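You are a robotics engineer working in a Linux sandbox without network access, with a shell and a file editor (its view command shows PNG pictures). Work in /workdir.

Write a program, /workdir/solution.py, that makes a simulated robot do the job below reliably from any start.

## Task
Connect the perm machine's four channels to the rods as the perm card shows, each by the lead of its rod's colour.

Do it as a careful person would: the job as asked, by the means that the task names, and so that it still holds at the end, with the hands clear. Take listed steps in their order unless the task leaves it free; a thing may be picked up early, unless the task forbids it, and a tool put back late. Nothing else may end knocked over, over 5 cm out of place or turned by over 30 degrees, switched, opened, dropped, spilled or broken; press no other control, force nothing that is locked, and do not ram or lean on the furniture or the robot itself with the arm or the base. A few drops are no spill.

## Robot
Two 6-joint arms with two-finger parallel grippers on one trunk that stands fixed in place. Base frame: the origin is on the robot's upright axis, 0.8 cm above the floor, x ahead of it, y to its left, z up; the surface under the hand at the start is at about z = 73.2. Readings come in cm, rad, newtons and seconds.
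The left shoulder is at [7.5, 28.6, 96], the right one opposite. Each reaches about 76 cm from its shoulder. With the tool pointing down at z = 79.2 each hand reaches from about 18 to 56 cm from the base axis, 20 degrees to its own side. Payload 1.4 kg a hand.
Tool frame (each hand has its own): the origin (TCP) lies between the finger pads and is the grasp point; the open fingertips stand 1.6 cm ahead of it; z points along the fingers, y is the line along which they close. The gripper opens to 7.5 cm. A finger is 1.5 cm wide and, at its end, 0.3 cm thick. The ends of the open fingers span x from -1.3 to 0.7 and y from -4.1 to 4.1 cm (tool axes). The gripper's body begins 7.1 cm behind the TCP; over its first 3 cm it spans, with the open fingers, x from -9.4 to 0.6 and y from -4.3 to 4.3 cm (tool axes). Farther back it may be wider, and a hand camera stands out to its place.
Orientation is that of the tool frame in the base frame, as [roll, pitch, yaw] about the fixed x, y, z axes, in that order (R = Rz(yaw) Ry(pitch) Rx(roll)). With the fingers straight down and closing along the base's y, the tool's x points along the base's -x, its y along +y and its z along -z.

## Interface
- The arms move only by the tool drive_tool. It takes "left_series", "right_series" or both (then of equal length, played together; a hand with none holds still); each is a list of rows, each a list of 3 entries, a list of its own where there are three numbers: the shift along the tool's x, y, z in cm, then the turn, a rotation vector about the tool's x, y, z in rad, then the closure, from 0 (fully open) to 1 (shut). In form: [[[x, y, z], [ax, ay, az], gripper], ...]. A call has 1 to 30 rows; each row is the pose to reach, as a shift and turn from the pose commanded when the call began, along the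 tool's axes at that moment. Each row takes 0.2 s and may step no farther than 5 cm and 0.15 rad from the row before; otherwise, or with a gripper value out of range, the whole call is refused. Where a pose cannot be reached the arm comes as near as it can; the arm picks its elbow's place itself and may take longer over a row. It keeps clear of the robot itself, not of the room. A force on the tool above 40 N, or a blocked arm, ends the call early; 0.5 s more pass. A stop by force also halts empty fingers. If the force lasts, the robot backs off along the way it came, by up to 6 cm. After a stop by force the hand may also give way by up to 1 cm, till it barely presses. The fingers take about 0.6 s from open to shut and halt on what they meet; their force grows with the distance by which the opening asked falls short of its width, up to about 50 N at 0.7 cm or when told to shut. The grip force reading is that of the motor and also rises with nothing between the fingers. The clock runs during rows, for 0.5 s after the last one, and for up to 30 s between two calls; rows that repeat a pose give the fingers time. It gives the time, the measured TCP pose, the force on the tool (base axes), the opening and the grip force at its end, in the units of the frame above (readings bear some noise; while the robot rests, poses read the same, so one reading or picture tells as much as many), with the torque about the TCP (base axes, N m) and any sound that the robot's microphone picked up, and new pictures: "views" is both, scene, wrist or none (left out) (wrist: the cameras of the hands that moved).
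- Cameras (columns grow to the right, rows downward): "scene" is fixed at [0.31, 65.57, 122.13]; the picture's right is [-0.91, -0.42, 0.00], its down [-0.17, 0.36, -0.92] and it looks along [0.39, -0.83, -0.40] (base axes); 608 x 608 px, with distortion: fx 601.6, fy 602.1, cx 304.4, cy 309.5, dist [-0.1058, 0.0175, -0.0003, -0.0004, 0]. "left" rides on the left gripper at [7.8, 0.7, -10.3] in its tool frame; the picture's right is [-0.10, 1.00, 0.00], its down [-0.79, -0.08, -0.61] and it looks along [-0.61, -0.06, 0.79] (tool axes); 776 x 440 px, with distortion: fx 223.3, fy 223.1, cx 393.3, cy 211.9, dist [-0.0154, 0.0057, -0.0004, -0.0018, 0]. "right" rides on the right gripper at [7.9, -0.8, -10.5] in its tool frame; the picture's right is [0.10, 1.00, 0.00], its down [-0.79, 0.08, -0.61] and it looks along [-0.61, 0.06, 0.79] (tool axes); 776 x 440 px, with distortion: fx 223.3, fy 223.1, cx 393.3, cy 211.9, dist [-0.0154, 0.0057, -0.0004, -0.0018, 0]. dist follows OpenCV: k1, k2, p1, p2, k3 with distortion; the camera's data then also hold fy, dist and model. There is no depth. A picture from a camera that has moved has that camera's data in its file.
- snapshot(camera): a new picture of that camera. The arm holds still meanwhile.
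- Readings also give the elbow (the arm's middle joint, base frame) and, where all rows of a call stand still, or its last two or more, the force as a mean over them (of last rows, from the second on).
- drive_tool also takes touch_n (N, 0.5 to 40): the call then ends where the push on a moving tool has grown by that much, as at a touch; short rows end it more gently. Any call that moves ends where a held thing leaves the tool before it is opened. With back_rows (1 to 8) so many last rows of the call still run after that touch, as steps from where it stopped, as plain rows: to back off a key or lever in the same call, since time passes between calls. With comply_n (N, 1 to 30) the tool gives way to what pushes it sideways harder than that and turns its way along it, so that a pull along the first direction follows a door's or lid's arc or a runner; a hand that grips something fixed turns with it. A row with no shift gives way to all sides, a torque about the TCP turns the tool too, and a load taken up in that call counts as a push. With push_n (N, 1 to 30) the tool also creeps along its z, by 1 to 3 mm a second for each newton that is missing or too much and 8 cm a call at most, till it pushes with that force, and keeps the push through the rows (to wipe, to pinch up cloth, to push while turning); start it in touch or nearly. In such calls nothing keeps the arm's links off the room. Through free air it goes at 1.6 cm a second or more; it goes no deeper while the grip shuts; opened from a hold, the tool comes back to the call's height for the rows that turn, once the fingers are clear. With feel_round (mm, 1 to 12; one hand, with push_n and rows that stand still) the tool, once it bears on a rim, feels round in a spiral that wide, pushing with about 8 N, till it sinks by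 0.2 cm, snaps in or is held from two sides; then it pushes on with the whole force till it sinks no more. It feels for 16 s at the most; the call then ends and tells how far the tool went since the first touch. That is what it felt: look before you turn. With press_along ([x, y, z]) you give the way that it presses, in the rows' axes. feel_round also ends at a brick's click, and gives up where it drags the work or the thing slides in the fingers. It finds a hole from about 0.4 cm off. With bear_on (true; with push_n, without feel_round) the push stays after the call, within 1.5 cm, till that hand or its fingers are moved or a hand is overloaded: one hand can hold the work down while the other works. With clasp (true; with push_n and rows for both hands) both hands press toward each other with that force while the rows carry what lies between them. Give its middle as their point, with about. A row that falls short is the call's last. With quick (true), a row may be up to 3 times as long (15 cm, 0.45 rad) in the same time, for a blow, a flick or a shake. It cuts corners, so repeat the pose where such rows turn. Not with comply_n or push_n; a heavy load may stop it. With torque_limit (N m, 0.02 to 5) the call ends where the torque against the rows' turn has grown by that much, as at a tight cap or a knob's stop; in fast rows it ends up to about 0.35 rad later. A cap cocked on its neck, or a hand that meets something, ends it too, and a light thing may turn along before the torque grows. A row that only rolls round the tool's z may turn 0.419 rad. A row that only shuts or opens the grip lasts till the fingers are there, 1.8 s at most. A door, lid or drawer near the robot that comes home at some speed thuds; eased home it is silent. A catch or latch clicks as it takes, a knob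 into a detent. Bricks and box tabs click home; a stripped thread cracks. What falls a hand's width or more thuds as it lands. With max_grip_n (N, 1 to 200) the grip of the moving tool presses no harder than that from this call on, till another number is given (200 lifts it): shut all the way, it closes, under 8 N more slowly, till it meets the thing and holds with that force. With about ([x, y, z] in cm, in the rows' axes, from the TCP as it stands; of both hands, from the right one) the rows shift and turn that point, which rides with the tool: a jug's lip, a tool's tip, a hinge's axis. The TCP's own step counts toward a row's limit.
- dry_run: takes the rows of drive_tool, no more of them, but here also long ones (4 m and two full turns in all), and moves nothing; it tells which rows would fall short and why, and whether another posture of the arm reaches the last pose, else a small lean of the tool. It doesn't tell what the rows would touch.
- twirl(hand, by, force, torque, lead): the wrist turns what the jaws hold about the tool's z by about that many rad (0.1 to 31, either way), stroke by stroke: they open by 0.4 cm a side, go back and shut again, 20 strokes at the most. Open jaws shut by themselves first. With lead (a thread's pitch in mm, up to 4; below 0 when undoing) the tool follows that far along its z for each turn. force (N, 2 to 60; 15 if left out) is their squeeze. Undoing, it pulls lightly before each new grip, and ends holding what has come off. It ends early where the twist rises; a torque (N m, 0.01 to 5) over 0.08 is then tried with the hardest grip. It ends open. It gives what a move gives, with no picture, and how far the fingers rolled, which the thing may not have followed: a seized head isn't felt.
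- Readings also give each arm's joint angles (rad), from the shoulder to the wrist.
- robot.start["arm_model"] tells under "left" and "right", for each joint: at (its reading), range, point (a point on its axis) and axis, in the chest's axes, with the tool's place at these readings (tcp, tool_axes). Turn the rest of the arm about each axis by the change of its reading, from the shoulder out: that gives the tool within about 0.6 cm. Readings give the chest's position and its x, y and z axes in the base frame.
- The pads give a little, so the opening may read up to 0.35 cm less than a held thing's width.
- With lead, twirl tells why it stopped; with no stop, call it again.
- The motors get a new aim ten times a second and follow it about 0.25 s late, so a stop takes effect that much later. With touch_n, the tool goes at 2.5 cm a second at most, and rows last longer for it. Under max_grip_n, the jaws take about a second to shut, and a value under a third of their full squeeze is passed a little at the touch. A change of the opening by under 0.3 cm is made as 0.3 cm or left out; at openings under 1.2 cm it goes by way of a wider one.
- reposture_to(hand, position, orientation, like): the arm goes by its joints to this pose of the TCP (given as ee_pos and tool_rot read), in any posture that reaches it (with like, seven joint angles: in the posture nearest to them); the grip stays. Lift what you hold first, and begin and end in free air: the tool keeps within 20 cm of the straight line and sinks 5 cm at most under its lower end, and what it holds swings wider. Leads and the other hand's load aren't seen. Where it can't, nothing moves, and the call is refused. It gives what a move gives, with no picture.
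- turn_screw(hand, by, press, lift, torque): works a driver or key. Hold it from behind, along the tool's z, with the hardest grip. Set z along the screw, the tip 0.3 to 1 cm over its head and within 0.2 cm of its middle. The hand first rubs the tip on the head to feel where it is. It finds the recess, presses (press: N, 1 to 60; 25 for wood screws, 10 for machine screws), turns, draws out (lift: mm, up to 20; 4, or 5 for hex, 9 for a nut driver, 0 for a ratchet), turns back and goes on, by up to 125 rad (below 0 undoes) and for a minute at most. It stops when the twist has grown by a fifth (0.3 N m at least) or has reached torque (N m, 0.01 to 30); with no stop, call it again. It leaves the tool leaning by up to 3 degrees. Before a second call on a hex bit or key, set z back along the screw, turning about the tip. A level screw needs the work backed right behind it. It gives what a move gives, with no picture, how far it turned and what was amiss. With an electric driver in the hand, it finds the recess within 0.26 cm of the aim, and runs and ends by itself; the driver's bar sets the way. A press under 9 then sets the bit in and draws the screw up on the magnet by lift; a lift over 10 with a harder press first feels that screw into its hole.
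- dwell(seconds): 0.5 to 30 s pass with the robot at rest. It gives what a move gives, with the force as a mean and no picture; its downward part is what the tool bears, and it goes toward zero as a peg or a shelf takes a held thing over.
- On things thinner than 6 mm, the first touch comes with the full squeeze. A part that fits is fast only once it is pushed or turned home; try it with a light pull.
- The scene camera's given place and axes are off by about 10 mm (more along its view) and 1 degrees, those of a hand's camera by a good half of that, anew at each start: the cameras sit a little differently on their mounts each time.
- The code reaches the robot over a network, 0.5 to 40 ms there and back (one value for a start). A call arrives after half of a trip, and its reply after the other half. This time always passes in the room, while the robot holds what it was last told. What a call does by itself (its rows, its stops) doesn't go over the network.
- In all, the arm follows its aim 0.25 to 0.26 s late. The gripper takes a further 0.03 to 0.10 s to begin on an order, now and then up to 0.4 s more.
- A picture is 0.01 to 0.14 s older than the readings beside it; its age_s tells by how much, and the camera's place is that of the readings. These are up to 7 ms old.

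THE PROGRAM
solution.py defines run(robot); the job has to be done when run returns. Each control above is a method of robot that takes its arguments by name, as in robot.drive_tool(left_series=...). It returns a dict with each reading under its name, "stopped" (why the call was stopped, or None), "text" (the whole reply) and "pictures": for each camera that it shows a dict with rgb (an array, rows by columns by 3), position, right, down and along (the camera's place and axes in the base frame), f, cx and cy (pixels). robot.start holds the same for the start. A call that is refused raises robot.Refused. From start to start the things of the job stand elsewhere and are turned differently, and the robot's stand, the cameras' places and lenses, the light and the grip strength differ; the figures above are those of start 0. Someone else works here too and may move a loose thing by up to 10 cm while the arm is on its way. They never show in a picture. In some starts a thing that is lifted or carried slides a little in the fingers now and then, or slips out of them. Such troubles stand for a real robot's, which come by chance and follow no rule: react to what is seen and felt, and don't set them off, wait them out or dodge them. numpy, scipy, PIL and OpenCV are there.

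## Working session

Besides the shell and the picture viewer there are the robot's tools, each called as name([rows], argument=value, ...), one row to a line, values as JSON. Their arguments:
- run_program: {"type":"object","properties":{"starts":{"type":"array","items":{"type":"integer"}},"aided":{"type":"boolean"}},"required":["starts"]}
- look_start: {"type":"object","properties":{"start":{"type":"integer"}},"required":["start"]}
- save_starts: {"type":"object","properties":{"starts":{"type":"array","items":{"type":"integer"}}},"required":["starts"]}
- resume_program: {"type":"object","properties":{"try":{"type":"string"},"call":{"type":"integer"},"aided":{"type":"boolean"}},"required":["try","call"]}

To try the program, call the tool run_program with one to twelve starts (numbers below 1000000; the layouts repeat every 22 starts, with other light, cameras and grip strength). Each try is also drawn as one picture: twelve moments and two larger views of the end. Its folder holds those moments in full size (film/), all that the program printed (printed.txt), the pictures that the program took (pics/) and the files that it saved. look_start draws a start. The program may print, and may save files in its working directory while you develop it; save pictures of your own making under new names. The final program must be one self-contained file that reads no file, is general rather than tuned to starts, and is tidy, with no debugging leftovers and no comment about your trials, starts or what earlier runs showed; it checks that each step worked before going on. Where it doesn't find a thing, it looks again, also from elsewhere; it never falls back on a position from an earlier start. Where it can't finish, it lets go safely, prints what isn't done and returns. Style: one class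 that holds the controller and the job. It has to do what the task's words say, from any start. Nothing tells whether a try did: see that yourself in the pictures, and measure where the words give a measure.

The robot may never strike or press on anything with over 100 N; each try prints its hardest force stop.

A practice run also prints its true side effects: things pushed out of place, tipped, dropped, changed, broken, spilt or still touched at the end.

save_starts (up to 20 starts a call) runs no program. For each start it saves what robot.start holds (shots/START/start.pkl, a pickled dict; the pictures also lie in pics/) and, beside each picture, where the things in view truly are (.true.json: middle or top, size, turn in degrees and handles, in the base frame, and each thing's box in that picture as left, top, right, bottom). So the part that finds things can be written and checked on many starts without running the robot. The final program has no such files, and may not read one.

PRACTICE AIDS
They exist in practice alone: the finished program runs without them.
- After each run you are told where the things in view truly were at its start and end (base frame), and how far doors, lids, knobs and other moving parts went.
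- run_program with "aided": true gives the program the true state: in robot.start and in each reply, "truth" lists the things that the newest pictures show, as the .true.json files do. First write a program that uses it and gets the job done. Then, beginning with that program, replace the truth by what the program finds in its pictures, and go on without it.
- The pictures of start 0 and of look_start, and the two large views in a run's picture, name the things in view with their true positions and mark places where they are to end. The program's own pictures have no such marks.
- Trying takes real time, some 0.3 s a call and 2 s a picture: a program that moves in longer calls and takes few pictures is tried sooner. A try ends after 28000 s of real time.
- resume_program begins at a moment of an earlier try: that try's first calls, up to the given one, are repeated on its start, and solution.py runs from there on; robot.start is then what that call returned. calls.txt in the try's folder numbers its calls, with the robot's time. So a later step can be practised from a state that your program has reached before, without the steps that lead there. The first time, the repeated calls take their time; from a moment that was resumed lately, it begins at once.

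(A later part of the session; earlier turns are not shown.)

```bash
cd /workdir/dev; cat mk.py; python mk.py dev; wc -l ../src/* ../solution.py; cat ../src/00_head.py ../src/10_arm.py ../src/15_travel.py
```

```text
"""mk.py final | mk.py EXP [rundir call]"""
import sys,glob,pickle,zlib,base64
src=''.join(open(f).read() for f in sorted(glob.glob('/workdir/src/[0-9]*.py')))
if sys.argv[1]=='final':
    out=''.join(l for l in src.splitlines(True) if not l.rstrip().endswith('#D'))
else:
    saved=None
    if len(sys.argv)>2:
        log=pickle.load(open(f'/workdir/runs/{sys.argv[2]}/log.pkl','rb'))
        saved=base64.b64encode(zlib.compress(pickle.dumps([e for e in log if e[0]=='mark' and e[1]==int(sys.argv[3])][-1][2])))
    exp='def experiment(job):\n    job.work()\n' if sys.argv[1]=='dev' else open(f'/workdir/dev/{sys.argv[1]}.py').read()
    out=src+open('/workdir/dev/wrap.py').read()+f'\n\nSAVED={saved!r}\n'+exp
compile(out,'s','exec'); open('/workdir/solution.py','w').write(out); print(len(out.splitlines()),'lines')
1927 lines
   222 ../src/00_head.py
   173 ../src/10_arm.py
    83 ../src/15_travel.py
    94 ../src/20_filter.py
   238 ../src/30_pictures.py
   157 ../src/40_leads.py
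   168 ../src/50_survey.py
   255 ../src/60_plan.py
   364 ../src/70_handle.py
   101 ../src/80_job.py
  1927 ../solution.py
  3782 total
"""Wire the perm machine's four channels to the rods as the perm card shows.

Lengths are in cm. A pose is (origin, axes). The hand frame sits at the TCP with z from the
fingertips to the wrist and x away from the camera. The machine's and the holder's frames sit
under the middle of their fronts with x along the sockets; a plug's sits in the middle of its
body with x along its pin.

One Kalman filter holds the arms' joint errors, the camera mounts, the table's height and the
poses of the things. It is fed by fitting the things' outlines to the hand cameras' pictures.
"""
import itertools
from contextlib import suppress
from types import SimpleNamespace

import cv2
import numpy as np
from scipy import ndimage
from scipy.spatial import ConvexHull
from scipy.spatial.transform import Rotation

SIDE = {"left": 1, "right": -1}
OTHER = {"left": "right", "right": "left"}
COLOURS = ("red", "green", "blue", "yellow")
TONES = {"light": (.33, .33, .33), "dark": (-.33, -.33, -.33), "red": (.8, -1., 0.),
         "green": (-.9, 1., 0.), "blue": (-.8, 0., 1.), "yellow": (.35, .45, -1.)}
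UNITS = ("machine", "holder")

# The parts.
UNIT_HEIGHT = {"machine": 11.7, "holder": 6.7}
UNIT_WIDTH, UNIT_DEPTH = 20.6, 12.
SOCKETS = np.array([(0, y, 4.05) for y in (7.2, 2.4, -2.4, -7.2)])
RING_RADIUS, CAP_RADIUS, CAP_DEPTH = .81, 1.59, 1.31
BAND = ((-9.97, 9.97), (1.89, 6.62))
DISPLAY = ((-9.44, -2.10), (7.90, 10.88))
PLUG_HALF = np.array([1.36, .68, .68])
PLUG_ROUNDING, PIN, BOOT, CORD = .28, 1.38, 1.08, 42.

# The hand. FINGER_EDGE is a finger's outline as its camera sees it, y from the pad outward.
TOOL_TO_HAND = np.diag([-1., 1., -1.])
FINGER_EDGE = np.array([(-.65, 2.26, 5.4), (-.63, 2.18, 4.62), (-.63, .68, 1.02), (-.64, .21, -1.63),
                        (-.54, -.03, -1.76), (.68, -.07, -1.56), (3.97, .09, 2.2)])
FINGER = np.array([(x, y, z) for x, thick, z in [
    (-.6, .3, -1.75), (.7, .3, -1.56), (-.63, .7, 1), (-.63, 1.5, 3), (-.65, 2.3, 5.4), (1.9, .6, -.4),
    (3.2, .9, .9), (5.2, 1.5, 2.3), (7.3, 2, 3.6), (9.4, 2.3, 4.8)] for y in (0, thick)])
HOUSING = np.array([(x, side * y, z) for side in (1, -1) for x, y, z in [
    (0, 4.5, 7), (4.5, 4.5, 7), (9.4, 4.5, 7), (9.4, 0, 7), (0, 4.5, 10), (9.4, 4.5, 10),
    (-9.3, 2.2, 9), (-6.5, 2.2, 11), (-10.5, 2.2, 11.5), (1, 3, 15), (9, 5, 13), (11, 5, 18), (2, 4, 24)]])
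FINGERTIP = np.array([0, 0, -1.6])
FULL_OPENING, GRASP_OPENING, HELD_OPENING = 7.5, 2.7, 1.3
EDGEWISE = 1.5  # from this opening on a plug is held by its edges
WORK_TILT = 45
DIRECT = (WORK_TILT, False, 0, 0)

# The arm, from the shoulder out.
JOINTS = [0, 1, 3, 4, 5, 6]
STIFFNESS = np.array([80., 80., 80., 10., 10., 10.])
FLEX = np.array([.001, .001, .001, .009, .009, .009])
BACKLASH = np.array([.0028, 0, 0, 0, .001, .001])
PLAY = np.array([.0025, .0015, .001, .0015, .0025, .0025])
ELBOW_FOLD = 2.77

# Where each quantity lies in the filter's state.
SLOTS = {name: slice(6 * i, 6 * i + 6) for i, name in enumerate(
    [(kind, hand) for hand in SIDE for kind in ("offset", "play", "mount")]
    + ["machine", "holder", "plug", "held"])}
TABLE = 6 * len(SLOTS)
UP = np.array([0., 0., 1.])
WIDE_SEARCH = (7, 6, 5, 4, 3, 2, 2)  # pixels
ATTITUDES = tuple(itertools.product((0, .2), (0, .52, -.52)))  # pitch, roll
LYING_SPREAD = (1., 1., .15, .3, .06, .15)
RAISED_SPREAD = (.6, .6, .3, .3, .2, .3)
STANDING_SPREAD = (.6, .6, .08, .04, .012, .01)
PUSHED_SPREAD = (.6, .4, .3, .05, .03, .03)


def turn(vector):
    return cv2.Rodrigues(np.array(vector, float))[0]


def turn_vector(axes):
    return Rotation.from_matrix(axes).as_rotvec()


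def axes_of(yaw, pitch=0., roll=0.):
    return turn([0, 0, yaw]) @ turn([0, pitch, 0]) @ turn([roll, 0, 0])


def compose(a, b):
    return a[0] + a[1] @ b[0], a[1] @ b[1]


def invert(a):
    return -a[1].T @ a[0], a[1].T


def place(pose, points):
    return np.asarray(points, float) @ pose[1].T + pose[0]


def lattice(*axes):
    return np.array(list(itertools.product(*axes)), float)


def norm(vectors):
    return np.linalg.norm(vectors, axis=-1)


def disc(centre, radius):
    angles = np.linspace(0, 2 * np.pi, 32, endpoint=False)
    return centre + radius * np.c_[0 * angles, np.cos(angles), np.sin(angles)]


def rounded_box(half, radius):
    ways = lattice(*[(0, .5, 1)] * 3)
    ways = ways[ways.max(1) == 1]
    corner = half - radius + radius * ways / norm(ways)[:, None]
    return np.vstack([corner * signs for signs in lattice(*[(-1, 1)] * 3)])


def box_distance(points, low, high):
    beyond = np.maximum(low - points, points - high)
    return norm(np.maximum(beyond, 0)) + np.minimum(beyond.max(-1), 0)


def shifted(pose, shift):
    return pose[0] + shift, pose[1]


def heading(pose):
    return np.arctan2(pose[1][1, 0], pose[1][0, 0])


def facing(pose, way):
    """A level pose, turned half round if it points against this way."""
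    return pose[0], pose[1] @ axes_of(np.pi * (pose[1][:, 0] @ way < 0))


def level(pose):
    return pose[0], axes_of(heading(pose))


def unrolled(pose):
    """A plug's pose without its roll, and without its pitch unless that is marked."""
    pitch = -np.arcsin(pose[1][2, 0])
    return pose[0], axes_of(heading(pose), pitch * (abs(pitch) > .12))


def grip(tilt, backward=False, lean=0, skew=0):
    """The hand's pose in the frame of a lying plug, with the fingertips just off the table."""
    tilt, lean, skew = np.radians([tilt, lean, skew])
    axes = axes_of(np.pi * backward, -tilt)
    tips = FINGER[[0, 2]] @ axes.T
    height = (.15 - PLUG_HALF[2] + .5 * abs(np.sin(lean))) / np.cos(lean) - tips[:, 2].min()
    return compose((np.zeros(3), axes_of(skew, 0, lean)), (np.array([-tips[:, 0].mean(), 0, height]), axes))


def gape(hold):
    """The opening that the fingers need for a hold."""
    return GRASP_OPENING + 2.4 * abs(hold[1][0, 1])


def same_plug(a, b):
    return a.colour == b.colour and norm(a.pose[0] - b.pose[0]) < 3


def new_step(cost, hand, plug, socket, way=DIRECT, tow=None, pin=None):
    """A step takes a plug to its socket, or to a spot on the table, or tows its cord along a path."""
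    return SimpleNamespace(cost=cost, hand=hand, plug=plug, socket=socket, way=way, tow=tow, pin=pin, spot=None)


def sample(image, pixels):
    pixels = np.asarray(pixels, np.float32)
    grid = pixels.reshape(-1, *pixels.shape[-2:])
    values = cv2.remap(image, grid[..., 0], grid[..., 1], cv2.INTER_LINEAR)
    return values.reshape(pixels.shape[:-1] + image.shape[2:])


PLUG_BODY = rounded_box(PLUG_HALF, PLUG_ROUNDING)
PLUG_BOOT = np.vstack([disc([-PLUG_HALF[0], 0, 0], .42), disc([-PLUG_HALF[0] - BOOT, 0, 0], .3)])
CORD_START = disc([-PLUG_HALF[0] - BOOT, 0, 0], .255)
CAP = np.vstack([disc([x, 0, 0], CAP_RADIUS) for x in (0, CAP_DEPTH)])
PIN_TIP = np.array([PLUG_HALF[0] + PIN, 0, 0])
HOME_DEPTH, SHALLOW = 1.2, .7
PUSHES = ((12, 2.5), (15, 2.5), (18, 2.5), (20, 3), (21, 3), (22, 3), (24, 3.5), (26, 3.5), (28, 3.5))  # N, degrees
CELL = .2
TABLE_GRID = np.stack(np.meshgrid(np.arange(14, 80, CELL), np.arange(-64, 64, CELL), 0), -1)[:, :, 0]


class Trouble(Exception):
    """A step didn't work."""


class PermJob:
    """The controller and the job."""

    def __init__(self, robot):
        self.robot = robot
        self.reading = robot.start
        self.arms = {hand: self.build_arm(hand) for hand in SIDE}
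        self.state = np.zeros(TABLE + 1)
        self.covariance = np.zeros((TABLE + 1, TABLE + 1))
        self.state[TABLE], self.covariance[TABLE, TABLE] = 74., 1.5 ** 2
        for hand in SIDE:
            self.assume(("offset", hand), 0, [.02, .03, .03, .045, .04, .06])
            self.assume(("play", hand), 0, PLAY)
            self.assume(("mount", hand), 0, [.4, .4, .8, .008, .008, .008])
        self.known = set()
        self.card = None
        self.rods = None
        self.seated = {}
        self.holding = None
        self.at_work = set(SIDE)
        self.colour = None
        self.loose = []
        self.glimpses = {}
        self.seen_close = None
        self.cords = None
        self.table_points = []
        self.sounds = ""
        self.attempts = []
        self.pushed = []

    # ------------------------------------------------------------------ kinematics

    def build_arm(self, hand):
        start = self.robot.start
        model, picture = start["arm_model"][hand], start["pictures"][hand]
        chest = np.array(start["chest position"], float)
        axes = np.array(model["axis"], float)[JOINTS]
        tool = Rotation.from_matrix(np.array(model["tool_axes"]).T).as_matrix()
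        rest = chest + model["tcp"], tool @ TOOL_TO_HAND
        lens = np.array([picture[way] for way in ("right", "down", "along")]).T
        camera = np.array(picture["position"], float), Rotation.from_matrix(lens).as_matrix()
        angles, limits = np.array(model["at"], float)[JOINTS], np.array(model["range"], float)[JOINTS].T
        limits[1, 2] = ELBOW_FOLD
        return SimpleNamespace(
            zero=angles, rest=rest, limits=limits,
            points=chest + np.array(model["point"])[JOINTS], axes=axes / norm(axes)[:, None],
            camera=compose(invert(rest), camera), command=angles.copy(), closure=0., grey=np.ones(3),
            sag=np.zeros(6), load=np.zeros(6), lash=np.zeros(6), adrift=False,
            friction=np.array([.008, .02, .016, .013, .014, .008]))

    def links(self, hand, angles):
        """The hand's pose, and a point on each joint's axis and its direction."""
        arm = self.arms[hand]
        moved, points, axes = (np.zeros(3), np.eye(3)), [], []
        for point, axis, change in zip(arm.points, arm.axes, angles - arm.zero):
            points.append(moved[0] + moved[1] @ point)
            axes.append(moved[1] @ axis)
            step = turn(axis * change)
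            moved = compose(moved, (point - step @ point, step))
        return compose(moved, arm.rest), np.array(points), np.array(axes)

    def jacobian(self, hand, angles, at=(0, 0, 0)):
        pose, points, axes = self.links(hand, angles)
        return np.vstack([np.cross(axes, place(pose, at) - points).T, axes.T])

    def motors(self, hand):
        return np.array(self.reading[hand + "_joint angles"], float)[JOINTS]

    def droop(self, hand, angles):
        """How far each joint lies from its motor, by backlash, the arm's weight and its push."""
        pose, points, axes = self.links(hand, angles)
        masses = np.array([0, 1.5, 1., .45, .4, .75])
        middles = np.vstack([(points[:-1] + points[1:]) / 2, place(pose, [4, 0, 9])])
        weight = [-.0981 * masses[i:] @ np.cross(axes[i], middles[i:] - points[i])[:, 2] for i in range(6)]
        return self.arms[hand].lash + FLEX * (weight - .75 * self.arms[hand].load)

    def joint_error(self, hand, state):
        return state[SLOTS["offset", hand]] + state[SLOTS["play", hand]]

    def true_angles(self, hand, motors=None):
        motors = self.motors(hand) if motors is None else motors
        return motors + self.droop(hand, motors) + self.joint_error(hand, self.state)

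    def hand_pose(self, hand, motors=None):
        return self.links(hand, self.true_angles(hand, motors))[0]

    def reach(self, hand, pose, seed=None, margin=.04):
        """Motor angles that truly put the hand at a pose, or None."""
        arm = self.arms[hand]
        if seed is None:
            outward = pose[0] - arm.points[0]
            bearing = np.arctan2(outward[1], outward[0])
            across = axes_of(-bearing) @ pose[1][:, 1]
            roll = np.arctan2(-across[0], across[1])
            seed = np.array([-SIDE[hand] * bearing, .7, 1.8, .3, 1.57, SIDE[hand] * roll])
        low, high = arm.limits[0] + margin, arm.limits[1] - margin
        motors = np.clip(seed, low, high)
        error = self.true_angles(hand, motors) - motors
        for _ in range(16):
            at, points, axes = self.links(hand, motors + error)
            miss = np.r_[pose[0] - at[0], 20 * turn_vector(pose[1] @ at[1].T)]
            if norm(miss) < .005:
                return motors
            slopes = np.c_[np.cross(axes, at[0] - points), 20 * axes]
            step = np.linalg.solve(slopes @ slopes.T + .1 * np.eye(6), slopes @ miss)
            motors = np.clip(motors + step * min(1, .5 / abs(step).max()), low, high)
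        return None

    # ------------------------------------------------------------------ motion

    def take(self, reply):
        """Keep a reply's readings; a joint that has moved may lie anywhere in its play."""
        before = {hand: self.motors(hand) for hand in SIDE}
        self.reading = reply
        self.sounds += str(reply.get("heard") or "")
        for hand in SIDE:
            kept = np.exp(-abs(self.motors(hand) - before[hand]) / .01 - .02)
            slot = SLOTS["play", hand]
            self.state[slot] *= kept
            self.covariance[slot] *= kept[:, None]
            self.covariance[:, slot] *= kept
            self.loosen(("play", hand), PLAY * np.sqrt(1 - kept ** 2))

    def drive(self, hand, commands, hold=0):
        """Send joint commands, one a row. False if the robot cut them short."""
        arm = self.arms[hand]
        rows, last = [], arm.command
        for command in list(commands) + [commands[-1]] * hold:
            shift, axes = compose(invert(self.links(hand, last)[0]), self.links(hand, command)[0])
            count = int(max(norm(shift) / 4.5, norm(turn_vector(axes)) / .135)) + 1
            rows += list(np.linspace(last, command, count + 1)[1:])
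            last = command
        while rows:
            sent, origin, series = arm.command, invert(self.links(hand, arm.command)[0]), []
            while rows and len(series) < 30 and (not series or norm(series[-1][1]) < 2.5):
                arm.command = rows.pop(0)
                shift, axes = compose(origin, self.links(hand, arm.command)[0])
                series.append([(TOOL_TO_HAND @ shift).tolist(),
                               (TOOL_TO_HAND @ turn_vector(axes)).tolist(), arm.closure])
            try:
                self.take(self.robot.drive_tool(**{hand + "_series": series}))
            except self.robot.Refused:
                arm.command = sent
                return False
            arm.adrift |= "out of reach" in self.reading["text"]
            if self.reading["stopped"]:
                arm.command, arm.load = self.motors(hand), np.zeros(6)
                return False
        return True

    def follow(self, hand, path, hold=4, learn=True, bias=0.):
        """Take the motors along a path, leading each by its friction and backlash."""
        arm = self.arms[hand]
        last, way, run, commands = self.motors(hand), np.zeros(6), np.zeros(6), []
        slack = arm.lash
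        for angles in path:
            step, last = angles - last, angles
            run = np.where(step * run > 0, run + step, np.where(step == 0, run, step))
            way = np.clip(way + step / .0015, -1, 1)
            arm.lash = np.clip(arm.lash - 2 * step, -BACKLASH, BACKLASH)
            commands.append(angles + slack - arm.lash + arm.sag + way * arm.friction)
        if not self.drive(hand, np.array(commands) + bias, hold):
            return False
        if learn and hold > 2:
            short = np.clip(last + slack - arm.lash - self.motors(hand), -.008, .008) * (abs(run) > .02)
            arm.sag += .2 * short
            arm.friction = np.clip(arm.friction + .2 * short * way, .002, .06)
        return True

    def line(self, hand, start, pose, speed):
        """Motor angles along a straight line that eases to its end, or None."""
        begin = self.hand_pose(hand, start)
        shift, spin = pose[0] - begin[0], turn_vector(pose[1] @ begin[1].T)
        count = int(max(norm(shift) / (.2 * speed), norm(spin) / .09)) + 2
        path = [start]
        for part in np.sin(np.linspace(0, np.pi / 2, count + 1)[1:]):
            path.append(self.reach(hand, (begin[0] + part * shift, turn(part * spin) @ begin[1]), path[-1], .01))
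            if path[-1] is None:
                return None
        return path[1:]

    def slide(self, hand, pose, speed=6., hold=4, learn=True):
        path = self.line(hand, self.motors(hand), pose, speed)
        return path is not None and self.follow(hand, path, hold, learn)

    @staticmethod
    def swing(start, goal):
        count = int(abs(goal - start).max() / .08) + 3
        return [start + part * (goal - start) for part in np.sin(np.linspace(0, np.pi / 2, count)[1:]) ** 2]

    def set_opening(self, hand, opening, hold=4):
        self.arms[hand].closure = float(1 - opening / FULL_OPENING)
        return self.drive(hand, [self.arms[hand].command], hold)

    def shut(self, hand):
        """Close the fingers by degrees, so that a thing askew between them turns without a jolt."""
        for opening in np.arange(1.25, self.opening(hand) - .4, .4)[::-1]:
            self.set_opening(hand, opening, 0)
        self.set_opening(hand, 0)

    def opening(self, hand):
        return self.reading[hand + "_width"]

    def hand_points(self, opening, loaded=False):
        finger = FINGER + [0, opening / 2, 0]
        plug = place(self.pose("held"), lattice((-2.5, 0, PIN_TIP[0]), (-.6, .6), (-.6, .6)))
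        return np.vstack([finger, finger * [1, -1, 1], HOUSING] + [plug] * loaded)

    def clearance(self, points):
        """How far points stay from the units, the seated plugs, the card and the robot's trunk."""
        gaps = [box_distance(points, np.array([-20, -36, 0]), np.array([14, 36, 93])).min()]
        for unit in self.known:
            boxes = [self.unit_box(unit)[[0, -1]]]
            boxes += [SOCKETS[index] + [(-4.5, -.7, -4), (0, .7, .7)] for name, index in self.seated if name == unit]
            if unit == "holder":
                boxes.append(np.array([(15, -26, 0), (45, 26, 28)]))
            local = place(invert(self.pose(unit)), points)
            gaps += [box_distance(local, *box).min() for box in boxes]
        return min(gaps)

    def route(self, hand, start, goal):
        """A way between two postures that keeps clear of things, or None."""
        points = self.hand_points(self.opening(hand), self.holding == hand)
        ends = [self.hand_pose(hand, motors) for motors in (start, goal)]
        for lift, back in ((7.5, 0), (8, 5), (12, 0), (12, 8), (17, 0), (17, 8), (22, 3)):
            legs = []
            for motors, pose in zip((start, goal), ends):
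                rise = max(0, self.state[TABLE] + lift - pose[0][2])
                shift = np.array([-np.clip(pose[0][0] - 34, 0, back), 0, rise])
                legs.append(self.line(hand, motors, shifted(pose, shift), 10) if norm(shift) > .5 else [motors])
            if None in legs:
                continue
            path = legs[0] + self.swing(legs[0][-1], legs[1][-1]) + legs[1][-2::-1] + [goal]
            poses = [ends[0]] + [self.hand_pose(hand, motors) for motors in path]
            gaps = np.array([min(self.clearance(cloud), cloud[:, 2].min() - self.state[TABLE] - 1.5)
                             for cloud in (place(pose, points) for pose in poses)])
            places = np.array([pose[0] for pose in poses])
            wanted = np.minimum(*(gaps[end] - .3 + .2 * norm(places - places[end]) for end in (0, -1)))
            if (gaps > np.minimum(wanted, 2)).all():
                return path
        return None

    def go(self, hand, goal, hold=4):
        """Take an arm to a posture by a clear way."""
        if self.arms[hand].adrift:
            self.relax(hand)
        path = self.route(hand, self.motors(hand), goal)
        return path is not None and self.follow(hand, path, hold)

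    def travel(self, hand, pose):
        """Take a hand to a pose, with the other one out of its way unless that is busy."""
        goal = self.reach(hand, pose)
        if goal is None:
            return False
        for other in self.at_work - {hand, self.holding}:
            if not self.arms[other].load.any():
                self.park(other)
        self.at_work.add(hand)
        for _ in range(2):
            if not self.go(hand, goal):
                return False
            shift, axes = compose(invert(pose), self.hand_pose(hand))
            if self.holding == hand or norm(shift) < 1.5 and norm(turn_vector(axes)) < .05:
                return True
            self.arms[hand].adrift = True
        return norm(shift) < 2.5

    def relax(self, hand):
        """Make the pose where a hand is its commanded one, after the robot has changed that by itself."""
        self.note("NOTE relax", self.arms[hand].command - self.motors(hand))  #D
        motors, reading = self.motors(hand), self.reading
        with suppress(self.robot.Refused):
            self.take(self.robot.reposture_to(hand=hand, position=reading[hand + "_ee_pos"],
                                              orientation=reading[hand + "_tool_rot"],
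                                              like=reading[hand + "_joint angles"]))
            self.arms[hand].command, self.arms[hand].adrift = motors, False

    def park(self, hand):
        goal = self.reach(hand, (np.array([28, 50 * SIDE[hand], 99]), axes_of(0, -.15)))
        for _ in range(3):
            if self.go(hand, goal, 0):
                self.at_work.discard(hand)
                return
            self.slide(hand, shifted(self.hand_pose(hand), [-2, 0, 4]))
        raise Trouble(f"the {hand} hand can't get out of the way")
```

run_program(starts=[351,373,343,352,353,355,357,360])

```text
start 351: the program ran to its end; ended at 988 s after 532 calls; force stops 0; side effects: none; picture: runs/038_start351/film.png
truly, at the start (base frame, cm): red lead middle [39.1, 1.7, 74.5]; red plug middle [41.5, 24.8, 74.9], turned 174.0 degrees; red plug middle [36.0, -21.4, 74.9], turned 171.0 degrees; blue lead middle [39.2, -11.6, 74.5]; blue plug middle [39.0, 11.0, 74.9], turned -164.0 degrees; blue plug middle [36.7, -34.6, 74.9], turned 177.0 degrees; yellow lead middle [42.8, -8.8, 74.5]; yellow plug middle [43.7, 14.4, 74.9], turned 177.0 degrees; yellow plug middle [41.6, -32.1, 74.9], turned 177.0 degrees; green lead middle [55.1, -3.3, 74.4]; green plug middle [62.5, 18.8, 74.9], turned 161.0 degrees; green plug middle [47.4, -25.3, 74.9], turned 162.0 degrees; perm rod holder middle [58.9, -21.9, 77.5], turned -96.0 degrees; perm machine middle [58.7, 2.1, 80.2], turned -97.0 degrees
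truly, at the end (base frame, cm): red lead middle [39.6, -10.7, 76.2]; red plug middle [51.2, -4.1, 78.4], turned 82.0 degrees; red plug middle [52.0, -19.0, 78.4], turned -95.0 degrees; blue lead middle [44.1, -6.0, 76.8]; blue plug middle [53.2, 10.1, 78.4], turned 83.0 degrees; blue plug middle [51.6, -23.7, 78.4], turned -96.0 degrees; yellow lead middle [42.0, -12.8, 76.3]; yellow plug middle [51.8, 0.6, 78.4], turned 82.0 degrees; yellow plug middle [51.1, -28.5, 78.4], turned -96.0 degrees; green lead middle [41.3, -3.7, 75.7]; green plug middle [52.5, 5.4, 78.4], turned 82.0 degrees; green plug middle [52.5, -14.2, 78.4], turned -96.0 degrees
The green lead: the plug lies badly in the fingers.
The green lead: the fingers didn't shut on the plug alone.
Done: the four channels are connected to the rods as the card shows.
seated 8 steps 15 ssssssss [1.3  1.32 1.3  1.25 1.24 1.31 1.25 1.19]

start 373: the program ran to its end; ended at 860 s after 470 calls; force stops 0; side effects: none; picture: runs/038_start373/film.png
truly, at the start (base frame, cm): red lead middle [39.1, 1.7, 73.3]; red plug middle [41.5, 24.8, 73.8], turned 174.0 degrees; red plug middle [36.0, -21.4, 73.8], turned 171.0 degrees; blue lead middle [39.2, -11.6, 73.3]; blue plug middle [39.0, 11.0, 73.8], turned -164.0 degrees; blue plug middle [36.7, -34.6, 73.8], turned 177.0 degrees; yellow lead middle [42.8, -8.8, 73.3]; yellow plug middle [43.7, 14.4, 73.8], turned 177.0 degrees; yellow plug middle [41.6, -32.1, 73.8], turned 177.0 degrees; green lead middle [55.1, -3.3, 73.3]; green plug middle [62.5, 18.8, 73.8], turned 161.0 degrees; green plug middle [47.4, -25.3, 73.8], turned 162.0 degrees; perm rod holder middle [58.9, -21.9, 76.4], turned -96.0 degrees; perm machine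 middle [58.7, 2.1, 79.1], turned -97.0 degrees
truly, at the end (base frame, cm): red lead middle [39.3, -10.8, 75.1]; red plug middle [50.5, -4.1, 77.3], turned 83.0 degrees; red plug middle [52.0, -18.9, 77.3], turned -95.0 degrees; blue lead middle [43.7, -6.1, 75.4]; blue plug middle [52.3, 10.1, 77.2], turned 83.0 degrees; blue plug middle [51.6, -23.7, 77.3], turned -96.0 degrees; yellow lead middle [41.6, -13.4, 74.9]; yellow plug middle [51.2, 0.6, 77.3], turned 83.0 degrees; yellow plug middle [51.1, -28.5, 77.3], turned -96.0 degrees; green lead middle [40.7, -3.7, 74.9]; green plug middle [51.8, 5.4, 77.3], turned 83.0 degrees; green plug middle [52.5, -14.2, 77.3], turned -96.0 degrees
Done: the four channels are connected to the rods as the card shows.
seated 8 steps 12 ssssssss [1.32 1.28 1.3  1.29 1.26 1.31 1.29 1.24]

start 343: the program ran to its end; ended at 970 s after 528 calls; force stops 1, the hardest at 40 N; side effects: none; picture: runs/038_start343/film.png
truly, at the start (base frame, cm): red lead middle [37.3, -12.5, 73.5]; red plug middle [40.5, 10.5, 73.9], turned 172.0 degrees; red plug middle [33.8, -35.6, 73.9], turned 172.0 degrees; blue lead middle [43.4, -12.0, 73.5]; blue plug middle [46.8, 11.0, 73.9], turned 171.0 degrees; blue plug middle [39.8, -35.0, 73.9], turned 171.0 degrees; yellow lead middle [52.9, -29.3, 73.6]; yellow plug middle [49.1, -6.4, 74.0], turned -170.0 degrees; yellow plug middle [56.6, -52.3, 73.9], turned -170.0 degrees; green lead middle [49.3, -17.3, 73.5]; green plug middle [52.4, 5.8, 73.9], turned 172.0 degrees; green plug middle [45.9, -40.3, 73.9], turned 172.0 degrees; perm rod holder middle [59.2, -30.9, 76.7], turned -101.0 degrees; perm machine middle [62.0, -6.4, 79.1], turned -94.0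 degrees
truly, at the end (base frame, cm): red lead middle [42.3, -19.0, 75.5]; red plug middle [55.1, -12.8, 77.4], turned 84.0 degrees; red plug middle [53.4, -28.3, 77.4], turned -96.0 degrees; blue lead middle [46.7, -15.0, 76.1]; blue plug middle [56.5, 1.5, 77.4], turned 85.0 degrees; blue plug middle [52.9, -33.0, 77.4], turned -97.0 degrees; yellow lead middle [44.3, -21.5, 75.4]; yellow plug middle [55.6, -8.1, 77.4], turned 85.0 degrees; yellow plug middle [52.2, -37.8, 77.5], turned -97.0 degrees; green lead middle [44.7, -15.5, 75.1]; green plug middle [56.1, -3.3, 77.4], turned 84.0 degrees; green plug middle [53.9, -23.5, 77.4], turned -96.0 degrees
The yellow lead: the fingers didn't shut on the plug alone.
Done: the four channels are connected to the rods as the card shows.
seated 8 steps 14 ssssssss [1.32 1.36 1.35 1.32 1.28 1.32 1.26 1.15]

start 352: the program ran to its end; ended at 764 s after 423 calls; force stops 0; side effects: none; picture: runs/038_start352/film.png
truly, at the start (base frame, cm): red lead middle [31.9, -18.0, 74.1]; red plug middle [28.3, 5.0, 74.5], turned -171.0 degrees; red plug middle [35.2, -41.0, 74.5], turned -171.0 degrees; blue lead middle [33.8, -3.5, 74.1]; blue plug middle [30.8, 19.6, 74.5], turned -173.0 degrees; blue plug middle [36.6, -26.6, 74.5], turned -173.0 degrees; yellow lead middle [45.5, -21.0, 74.1]; yellow plug middle [38.6, 1.2, 74.5], turned -163.0 degrees; yellow plug middle [52.3, -43.3, 74.5], turned -163.0 degrees; green lead middle [40.8, -8.8, 74.1]; green plug middle [37.8, 14.3, 74.5], turned -173.0 degrees; green plug middle [43.4, -32.0, 74.5], turned -173.0 degrees; perm machine middle [52.7, 3.3, 79.6], turned -81.0 degrees; perm rod holder middle [54.0, -22.1, 77.2], turned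 -85.0 degrees
truly, at the end (base frame, cm): red lead middle [35.7, -13.8, 75.7]; red plug middle [46.8, -5.0, 78.0], turned 99.0 degrees; red plug middle [48.6, -20.0, 78.0], turned -86.0 degrees; blue lead middle [38.4, -8.8, 76.3]; blue plug middle [44.4, 9.2, 78.0], turned 99.0 degrees; blue plug middle [48.9, -24.8, 78.0], turned -86.0 degrees; yellow lead middle [38.0, -15.8, 75.3]; yellow plug middle [46.0, -0.3, 78.0], turned 100.0 degrees; yellow plug middle [49.3, -29.6, 78.0], turned -86.0 degrees; green lead middle [35.2, -7.2, 75.8]; green plug middle [45.2, 4.4, 78.0], turned 99.0 degrees; green plug middle [48.3, -15.2, 78.0], turned -86.0 degrees
The yellow lead: the plug can't be taken as it lies.
Done: the four channels are connected to the rods as the card shows.
seated 8 steps 13 ssssssss [1.24 1.17 1.32 1.26 1.3  1.25 1.3  1.32]

start 353: the program ran to its end; ended at 2261 s after 1111 calls; force stops 1, the hardest at 59 N; side effects: none; picture: runs/038_start353/film.png
truly, at the start (base frame, cm): red lead middle [28.6, -1.0, 73.6]; red plug middle [24.9, 22.0, 74.0], turned -171.0 degrees; red plug middle [32.2, -24.1, 74.0], turned -171.0 degrees; blue lead middle [34.0, -4.5, 73.6]; blue plug middle [30.3, 18.5, 74.0], turned -171.0 degrees; blue plug middle [37.4, -27.5, 74.0], turned -171.0 degrees; yellow lead middle [44.7, -15.7, 73.8]; yellow plug middle [36.9, 6.0, 74.1], turned -155.0 degrees; yellow plug middle [53.1, -37.1, 74.0], turned -160.0 degrees; green lead middle [39.3, 1.2, 73.7]; green plug middle [33.6, 23.6, 74.0], turned -160.0 degrees; green plug middle [45.0, -21.3, 74.3], turned -161.0 degrees; perm machine middle [52.9, 7.7, 79.2], turned -83.0 degrees; perm rod holder middle [56.0, -17.1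, 76.7], turned -83.0 degrees
truly, at the end (base frame, cm): red lead middle [33.8, -4.9, 77.6]; red plug middle [46.0, 0.2, 77.5], turned 95.0 degrees; red plug middle [39.6, -7.3, 77.5], turned -126.0 degrees; blue lead middle [30.4, 3.9, 75.1]; blue plug middle [44.8, 14.5, 77.5], turned 95.0 degrees; blue plug middle [36.8, -11.2, 77.6], turned -126.0 degrees; yellow lead middle [33.6, -1.8, 77.6]; yellow plug middle [45.6, 5.0, 77.5], turned 95.0 degrees; yellow plug middle [40.7, -11.0, 76.7], turned -118.0 degrees; green lead middle [32.1, 5.8, 75.4]; green plug middle [45.2, 9.8, 77.5], turned 94.0 degrees; green plug middle [42.4, -3.4, 77.5], turned -125.0 degrees
The blue lead: the plug doesn't show between the fingers.
The yellow lead: the fingers didn't shut on the cord alone.
The yellow lead: the fingers didn't shut on the cord alone.
The yellow lead: the fingers didn't shut on the cord alone.
The yellow lead: the fingers didn't shut on the cord alone.
The yellow lead: its cord can't be hauled along.
The yellow lead: the fingers didn't shut on the plug alone.
The yellow lead: something is in the hand's way.
The yellow lead: the fingers didn't shut on the plug alone.
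The yellow lead: the cord isn't where it was.
The yellow lead: the right hand can't get out of the way.
The yellow lead: the hand didn't get over the cord.
The yellow lead: the fingers didn't shut on the cord alone.
The yellow lead: something is in the hand's way.
Not done: the yellow lead isn't plugged into the holder.
seated 7 steps 30 sssssss [1.3  1.29 1.3  1.3  1.26 1.23 1.15]

start 355: the program ran to its end; ended at 701 s after 394 calls; force stops 0; side effects: none; picture: runs/038_start355/film.png
truly, at the start (base frame, cm): red lead middle [35.3, -5.0, 74.8]; red plug middle [33.9, 17.6, 75.0], turned -160.0 degrees; red plug middle [33.2, -28.1, 75.0], turned -178.0 degrees; blue lead middle [33.0, 10.1, 74.6]; blue plug middle [30.5, 33.0, 75.0], turned -174.0 degrees; blue plug middle [35.5, -12.7, 75.0], turned 176.0 degrees; yellow lead middle [37.5, 1.1, 74.6]; yellow plug middle [35.4, 24.3, 75.0], turned -175.0 degrees; yellow plug middle [39.3, -22.1, 75.0], turned -175.0 degrees; green lead middle [44.4, 2.0, 74.6]; green plug middle [42.2, 25.2, 75.0], turned -175.0 degrees; green plug middle [46.4, -21.2, 75.0], turned -175.0 degrees; perm machine middle [55.5, 8.3, 80.2], turned -90.0 degrees; perm rod holder middle [56.4, -15.2, 77.7], turned -91.0 degrees
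truly, at the end (base frame, cm): red lead middle [37.5, -7.2, 76.4]; red plug middle [49.4, 0.2, 78.5], turned 94.0 degrees; red plug middle [49.8, -13.1, 78.5], turned -89.0 degrees; blue lead middle [40.2, -2.1, 76.7]; blue plug middle [48.5, 14.6, 78.6], turned 94.0 degrees; blue plug middle [49.9, -17.9, 78.5], turned -90.0 degrees; yellow lead middle [39.4, -8.3, 76.2]; yellow plug middle [49.1, 5.0, 78.5], turned 94.0 degrees; yellow plug middle [50.0, -22.7, 78.5], turned -90.0 degrees; green lead middle [38.7, -3.0, 76.5]; green plug middle [48.8, 9.8, 78.5], turned 94.0 degrees; green plug middle [49.6, -8.3, 78.5], turned -88.0 degrees
Done: the four channels are connected to the rods as the card shows.
seated 8 steps 11 ssssssss [1.18 1.25 1.23 1.28 1.27 1.31 1.29 1.34]

start 357: the program ran to its end; ended at 748 s after 412 calls; force stops 0; side effects: none; picture: runs/038_start357/film.png
truly, at the start (base frame, cm): red lead middle [36.1, -5.5, 74.4]; red plug middle [32.1, 17.5, 74.9], turned -170.0 degrees; red plug middle [39.8, -28.5, 74.9], turned -170.0 degrees; blue lead middle [38.1, 10.3, 74.4]; blue plug middle [39.5, 33.6, 74.9], turned 178.0 degrees; blue plug middle [35.9, -12.9, 74.9], turned 176.0 degrees; yellow lead middle [43.3, -5.0, 74.4]; yellow plug middle [41.1, 18.2, 74.9], turned -175.0 degrees; yellow plug middle [45.3, -28.2, 74.9], turned -175.0 degrees; green lead middle [44.7, 10.0, 74.4]; green plug middle [43.6, 33.2, 74.9], turned -177.0 degrees; green plug middle [45.7, -13.3, 74.9], turned -177.0 degrees; perm machine middle [55.5, 15.8, 80.0], turned -85.0 degrees; perm rod holder middle [54.3, -9.8, 77.5], turned -87.0 degrees
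truly, at the end (base frame, cm): red lead middle [37.3, -0.4, 76.2]; red plug middle [48.9, 8.0, 78.3], turned 95.0 degrees; red plug middle [49.8, -7.3, 78.3], turned -89.0 degrees; blue lead middle [40.5, 4.6, 76.8]; blue plug middle [47.7, 22.3, 78.3], turned 96.0 degrees; blue plug middle [49.9, -12.1, 78.3], turned -90.0 degrees; yellow lead middle [39.4, -2.9, 76.0]; yellow plug middle [48.5, 12.7, 78.3], turned 95.0 degrees; yellow plug middle [49.9, -16.9, 78.3], turned -89.0 degrees; green lead middle [37.5, 8.0, 76.0]; green plug middle [48.0, 17.5, 78.4], turned 96.0 degrees; green plug middle [49.7, -2.5, 78.3], turned -89.0 degrees
Done: the four channels are connected to the rods as the card shows.
seated 8 steps 11 ssssssss [1.32 1.31 1.24 1.29 1.28 1.18 1.31 1.24]

start 360: the program ran to its end; ended at 723 s after 398 calls; force stops 0; side effects: none; picture: runs/038_start360/film.png
truly, at the start (base frame, cm): red lead middle [35.3, 12.7, 74.1]; red plug middle [32.3, 35.8, 74.5], turned -173.0 degrees; red plug middle [38.1, -10.4, 74.5], turned -173.0 degrees; blue lead middle [45.2, 19.3, 74.3]; blue plug middle [45.7, 42.4, 74.5], turned 180.0 degrees; blue plug middle [44.6, -3.8, 74.5], turned 175.0 degrees; yellow lead middle [45.1, 8.6, 74.2]; yellow plug middle [44.0, 31.5, 74.5], turned -171.0 degrees; yellow plug middle [46.5, -14.4, 74.5], turned -179.0 degrees; green lead middle [45.3, 15.5, 74.2]; green plug middle [41.3, 38.4, 74.5], turned -174.0 degrees; green plug middle [49.5, -7.3, 74.5], turned -169.0 degrees
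truly, at the end (base frame, cm): red lead middle [42.3, 4.8, 75.8]; red plug middle [53.0, 14.3, 78.0], turned 102.0 degrees; red plug middle [55.4, -0.9, 78.0], turned -83.0 degrees; blue lead middle [45.1, 10.1, 75.7]; blue plug middle [50.0, 28.4, 78.0], turned 103.0 degrees; blue plug middle [56.0, -5.6, 78.0], turned -84.0 degrees; yellow lead middle [46.0, 4.2, 75.5]; yellow plug middle [52.0, 19.0, 78.0], turned 102.0 degrees; yellow plug middle [56.4, -10.4, 78.1], turned -84.0 degrees; green lead middle [42.8, 9.7, 75.7]; green plug middle [51.0, 23.7, 78.0], turned 102.0 degrees; green plug middle [54.8, 3.9, 78.0], turned -83.0 degrees; perm machine middle [58.6, 22.9, 79.6], turned -78.0 degrees
Done: the four channels are connected to the rods as the card shows.
seated 8 steps 10 ssssssss [1.3  1.29 1.28 1.3  1.3  1.3  1.3  1.19]
```

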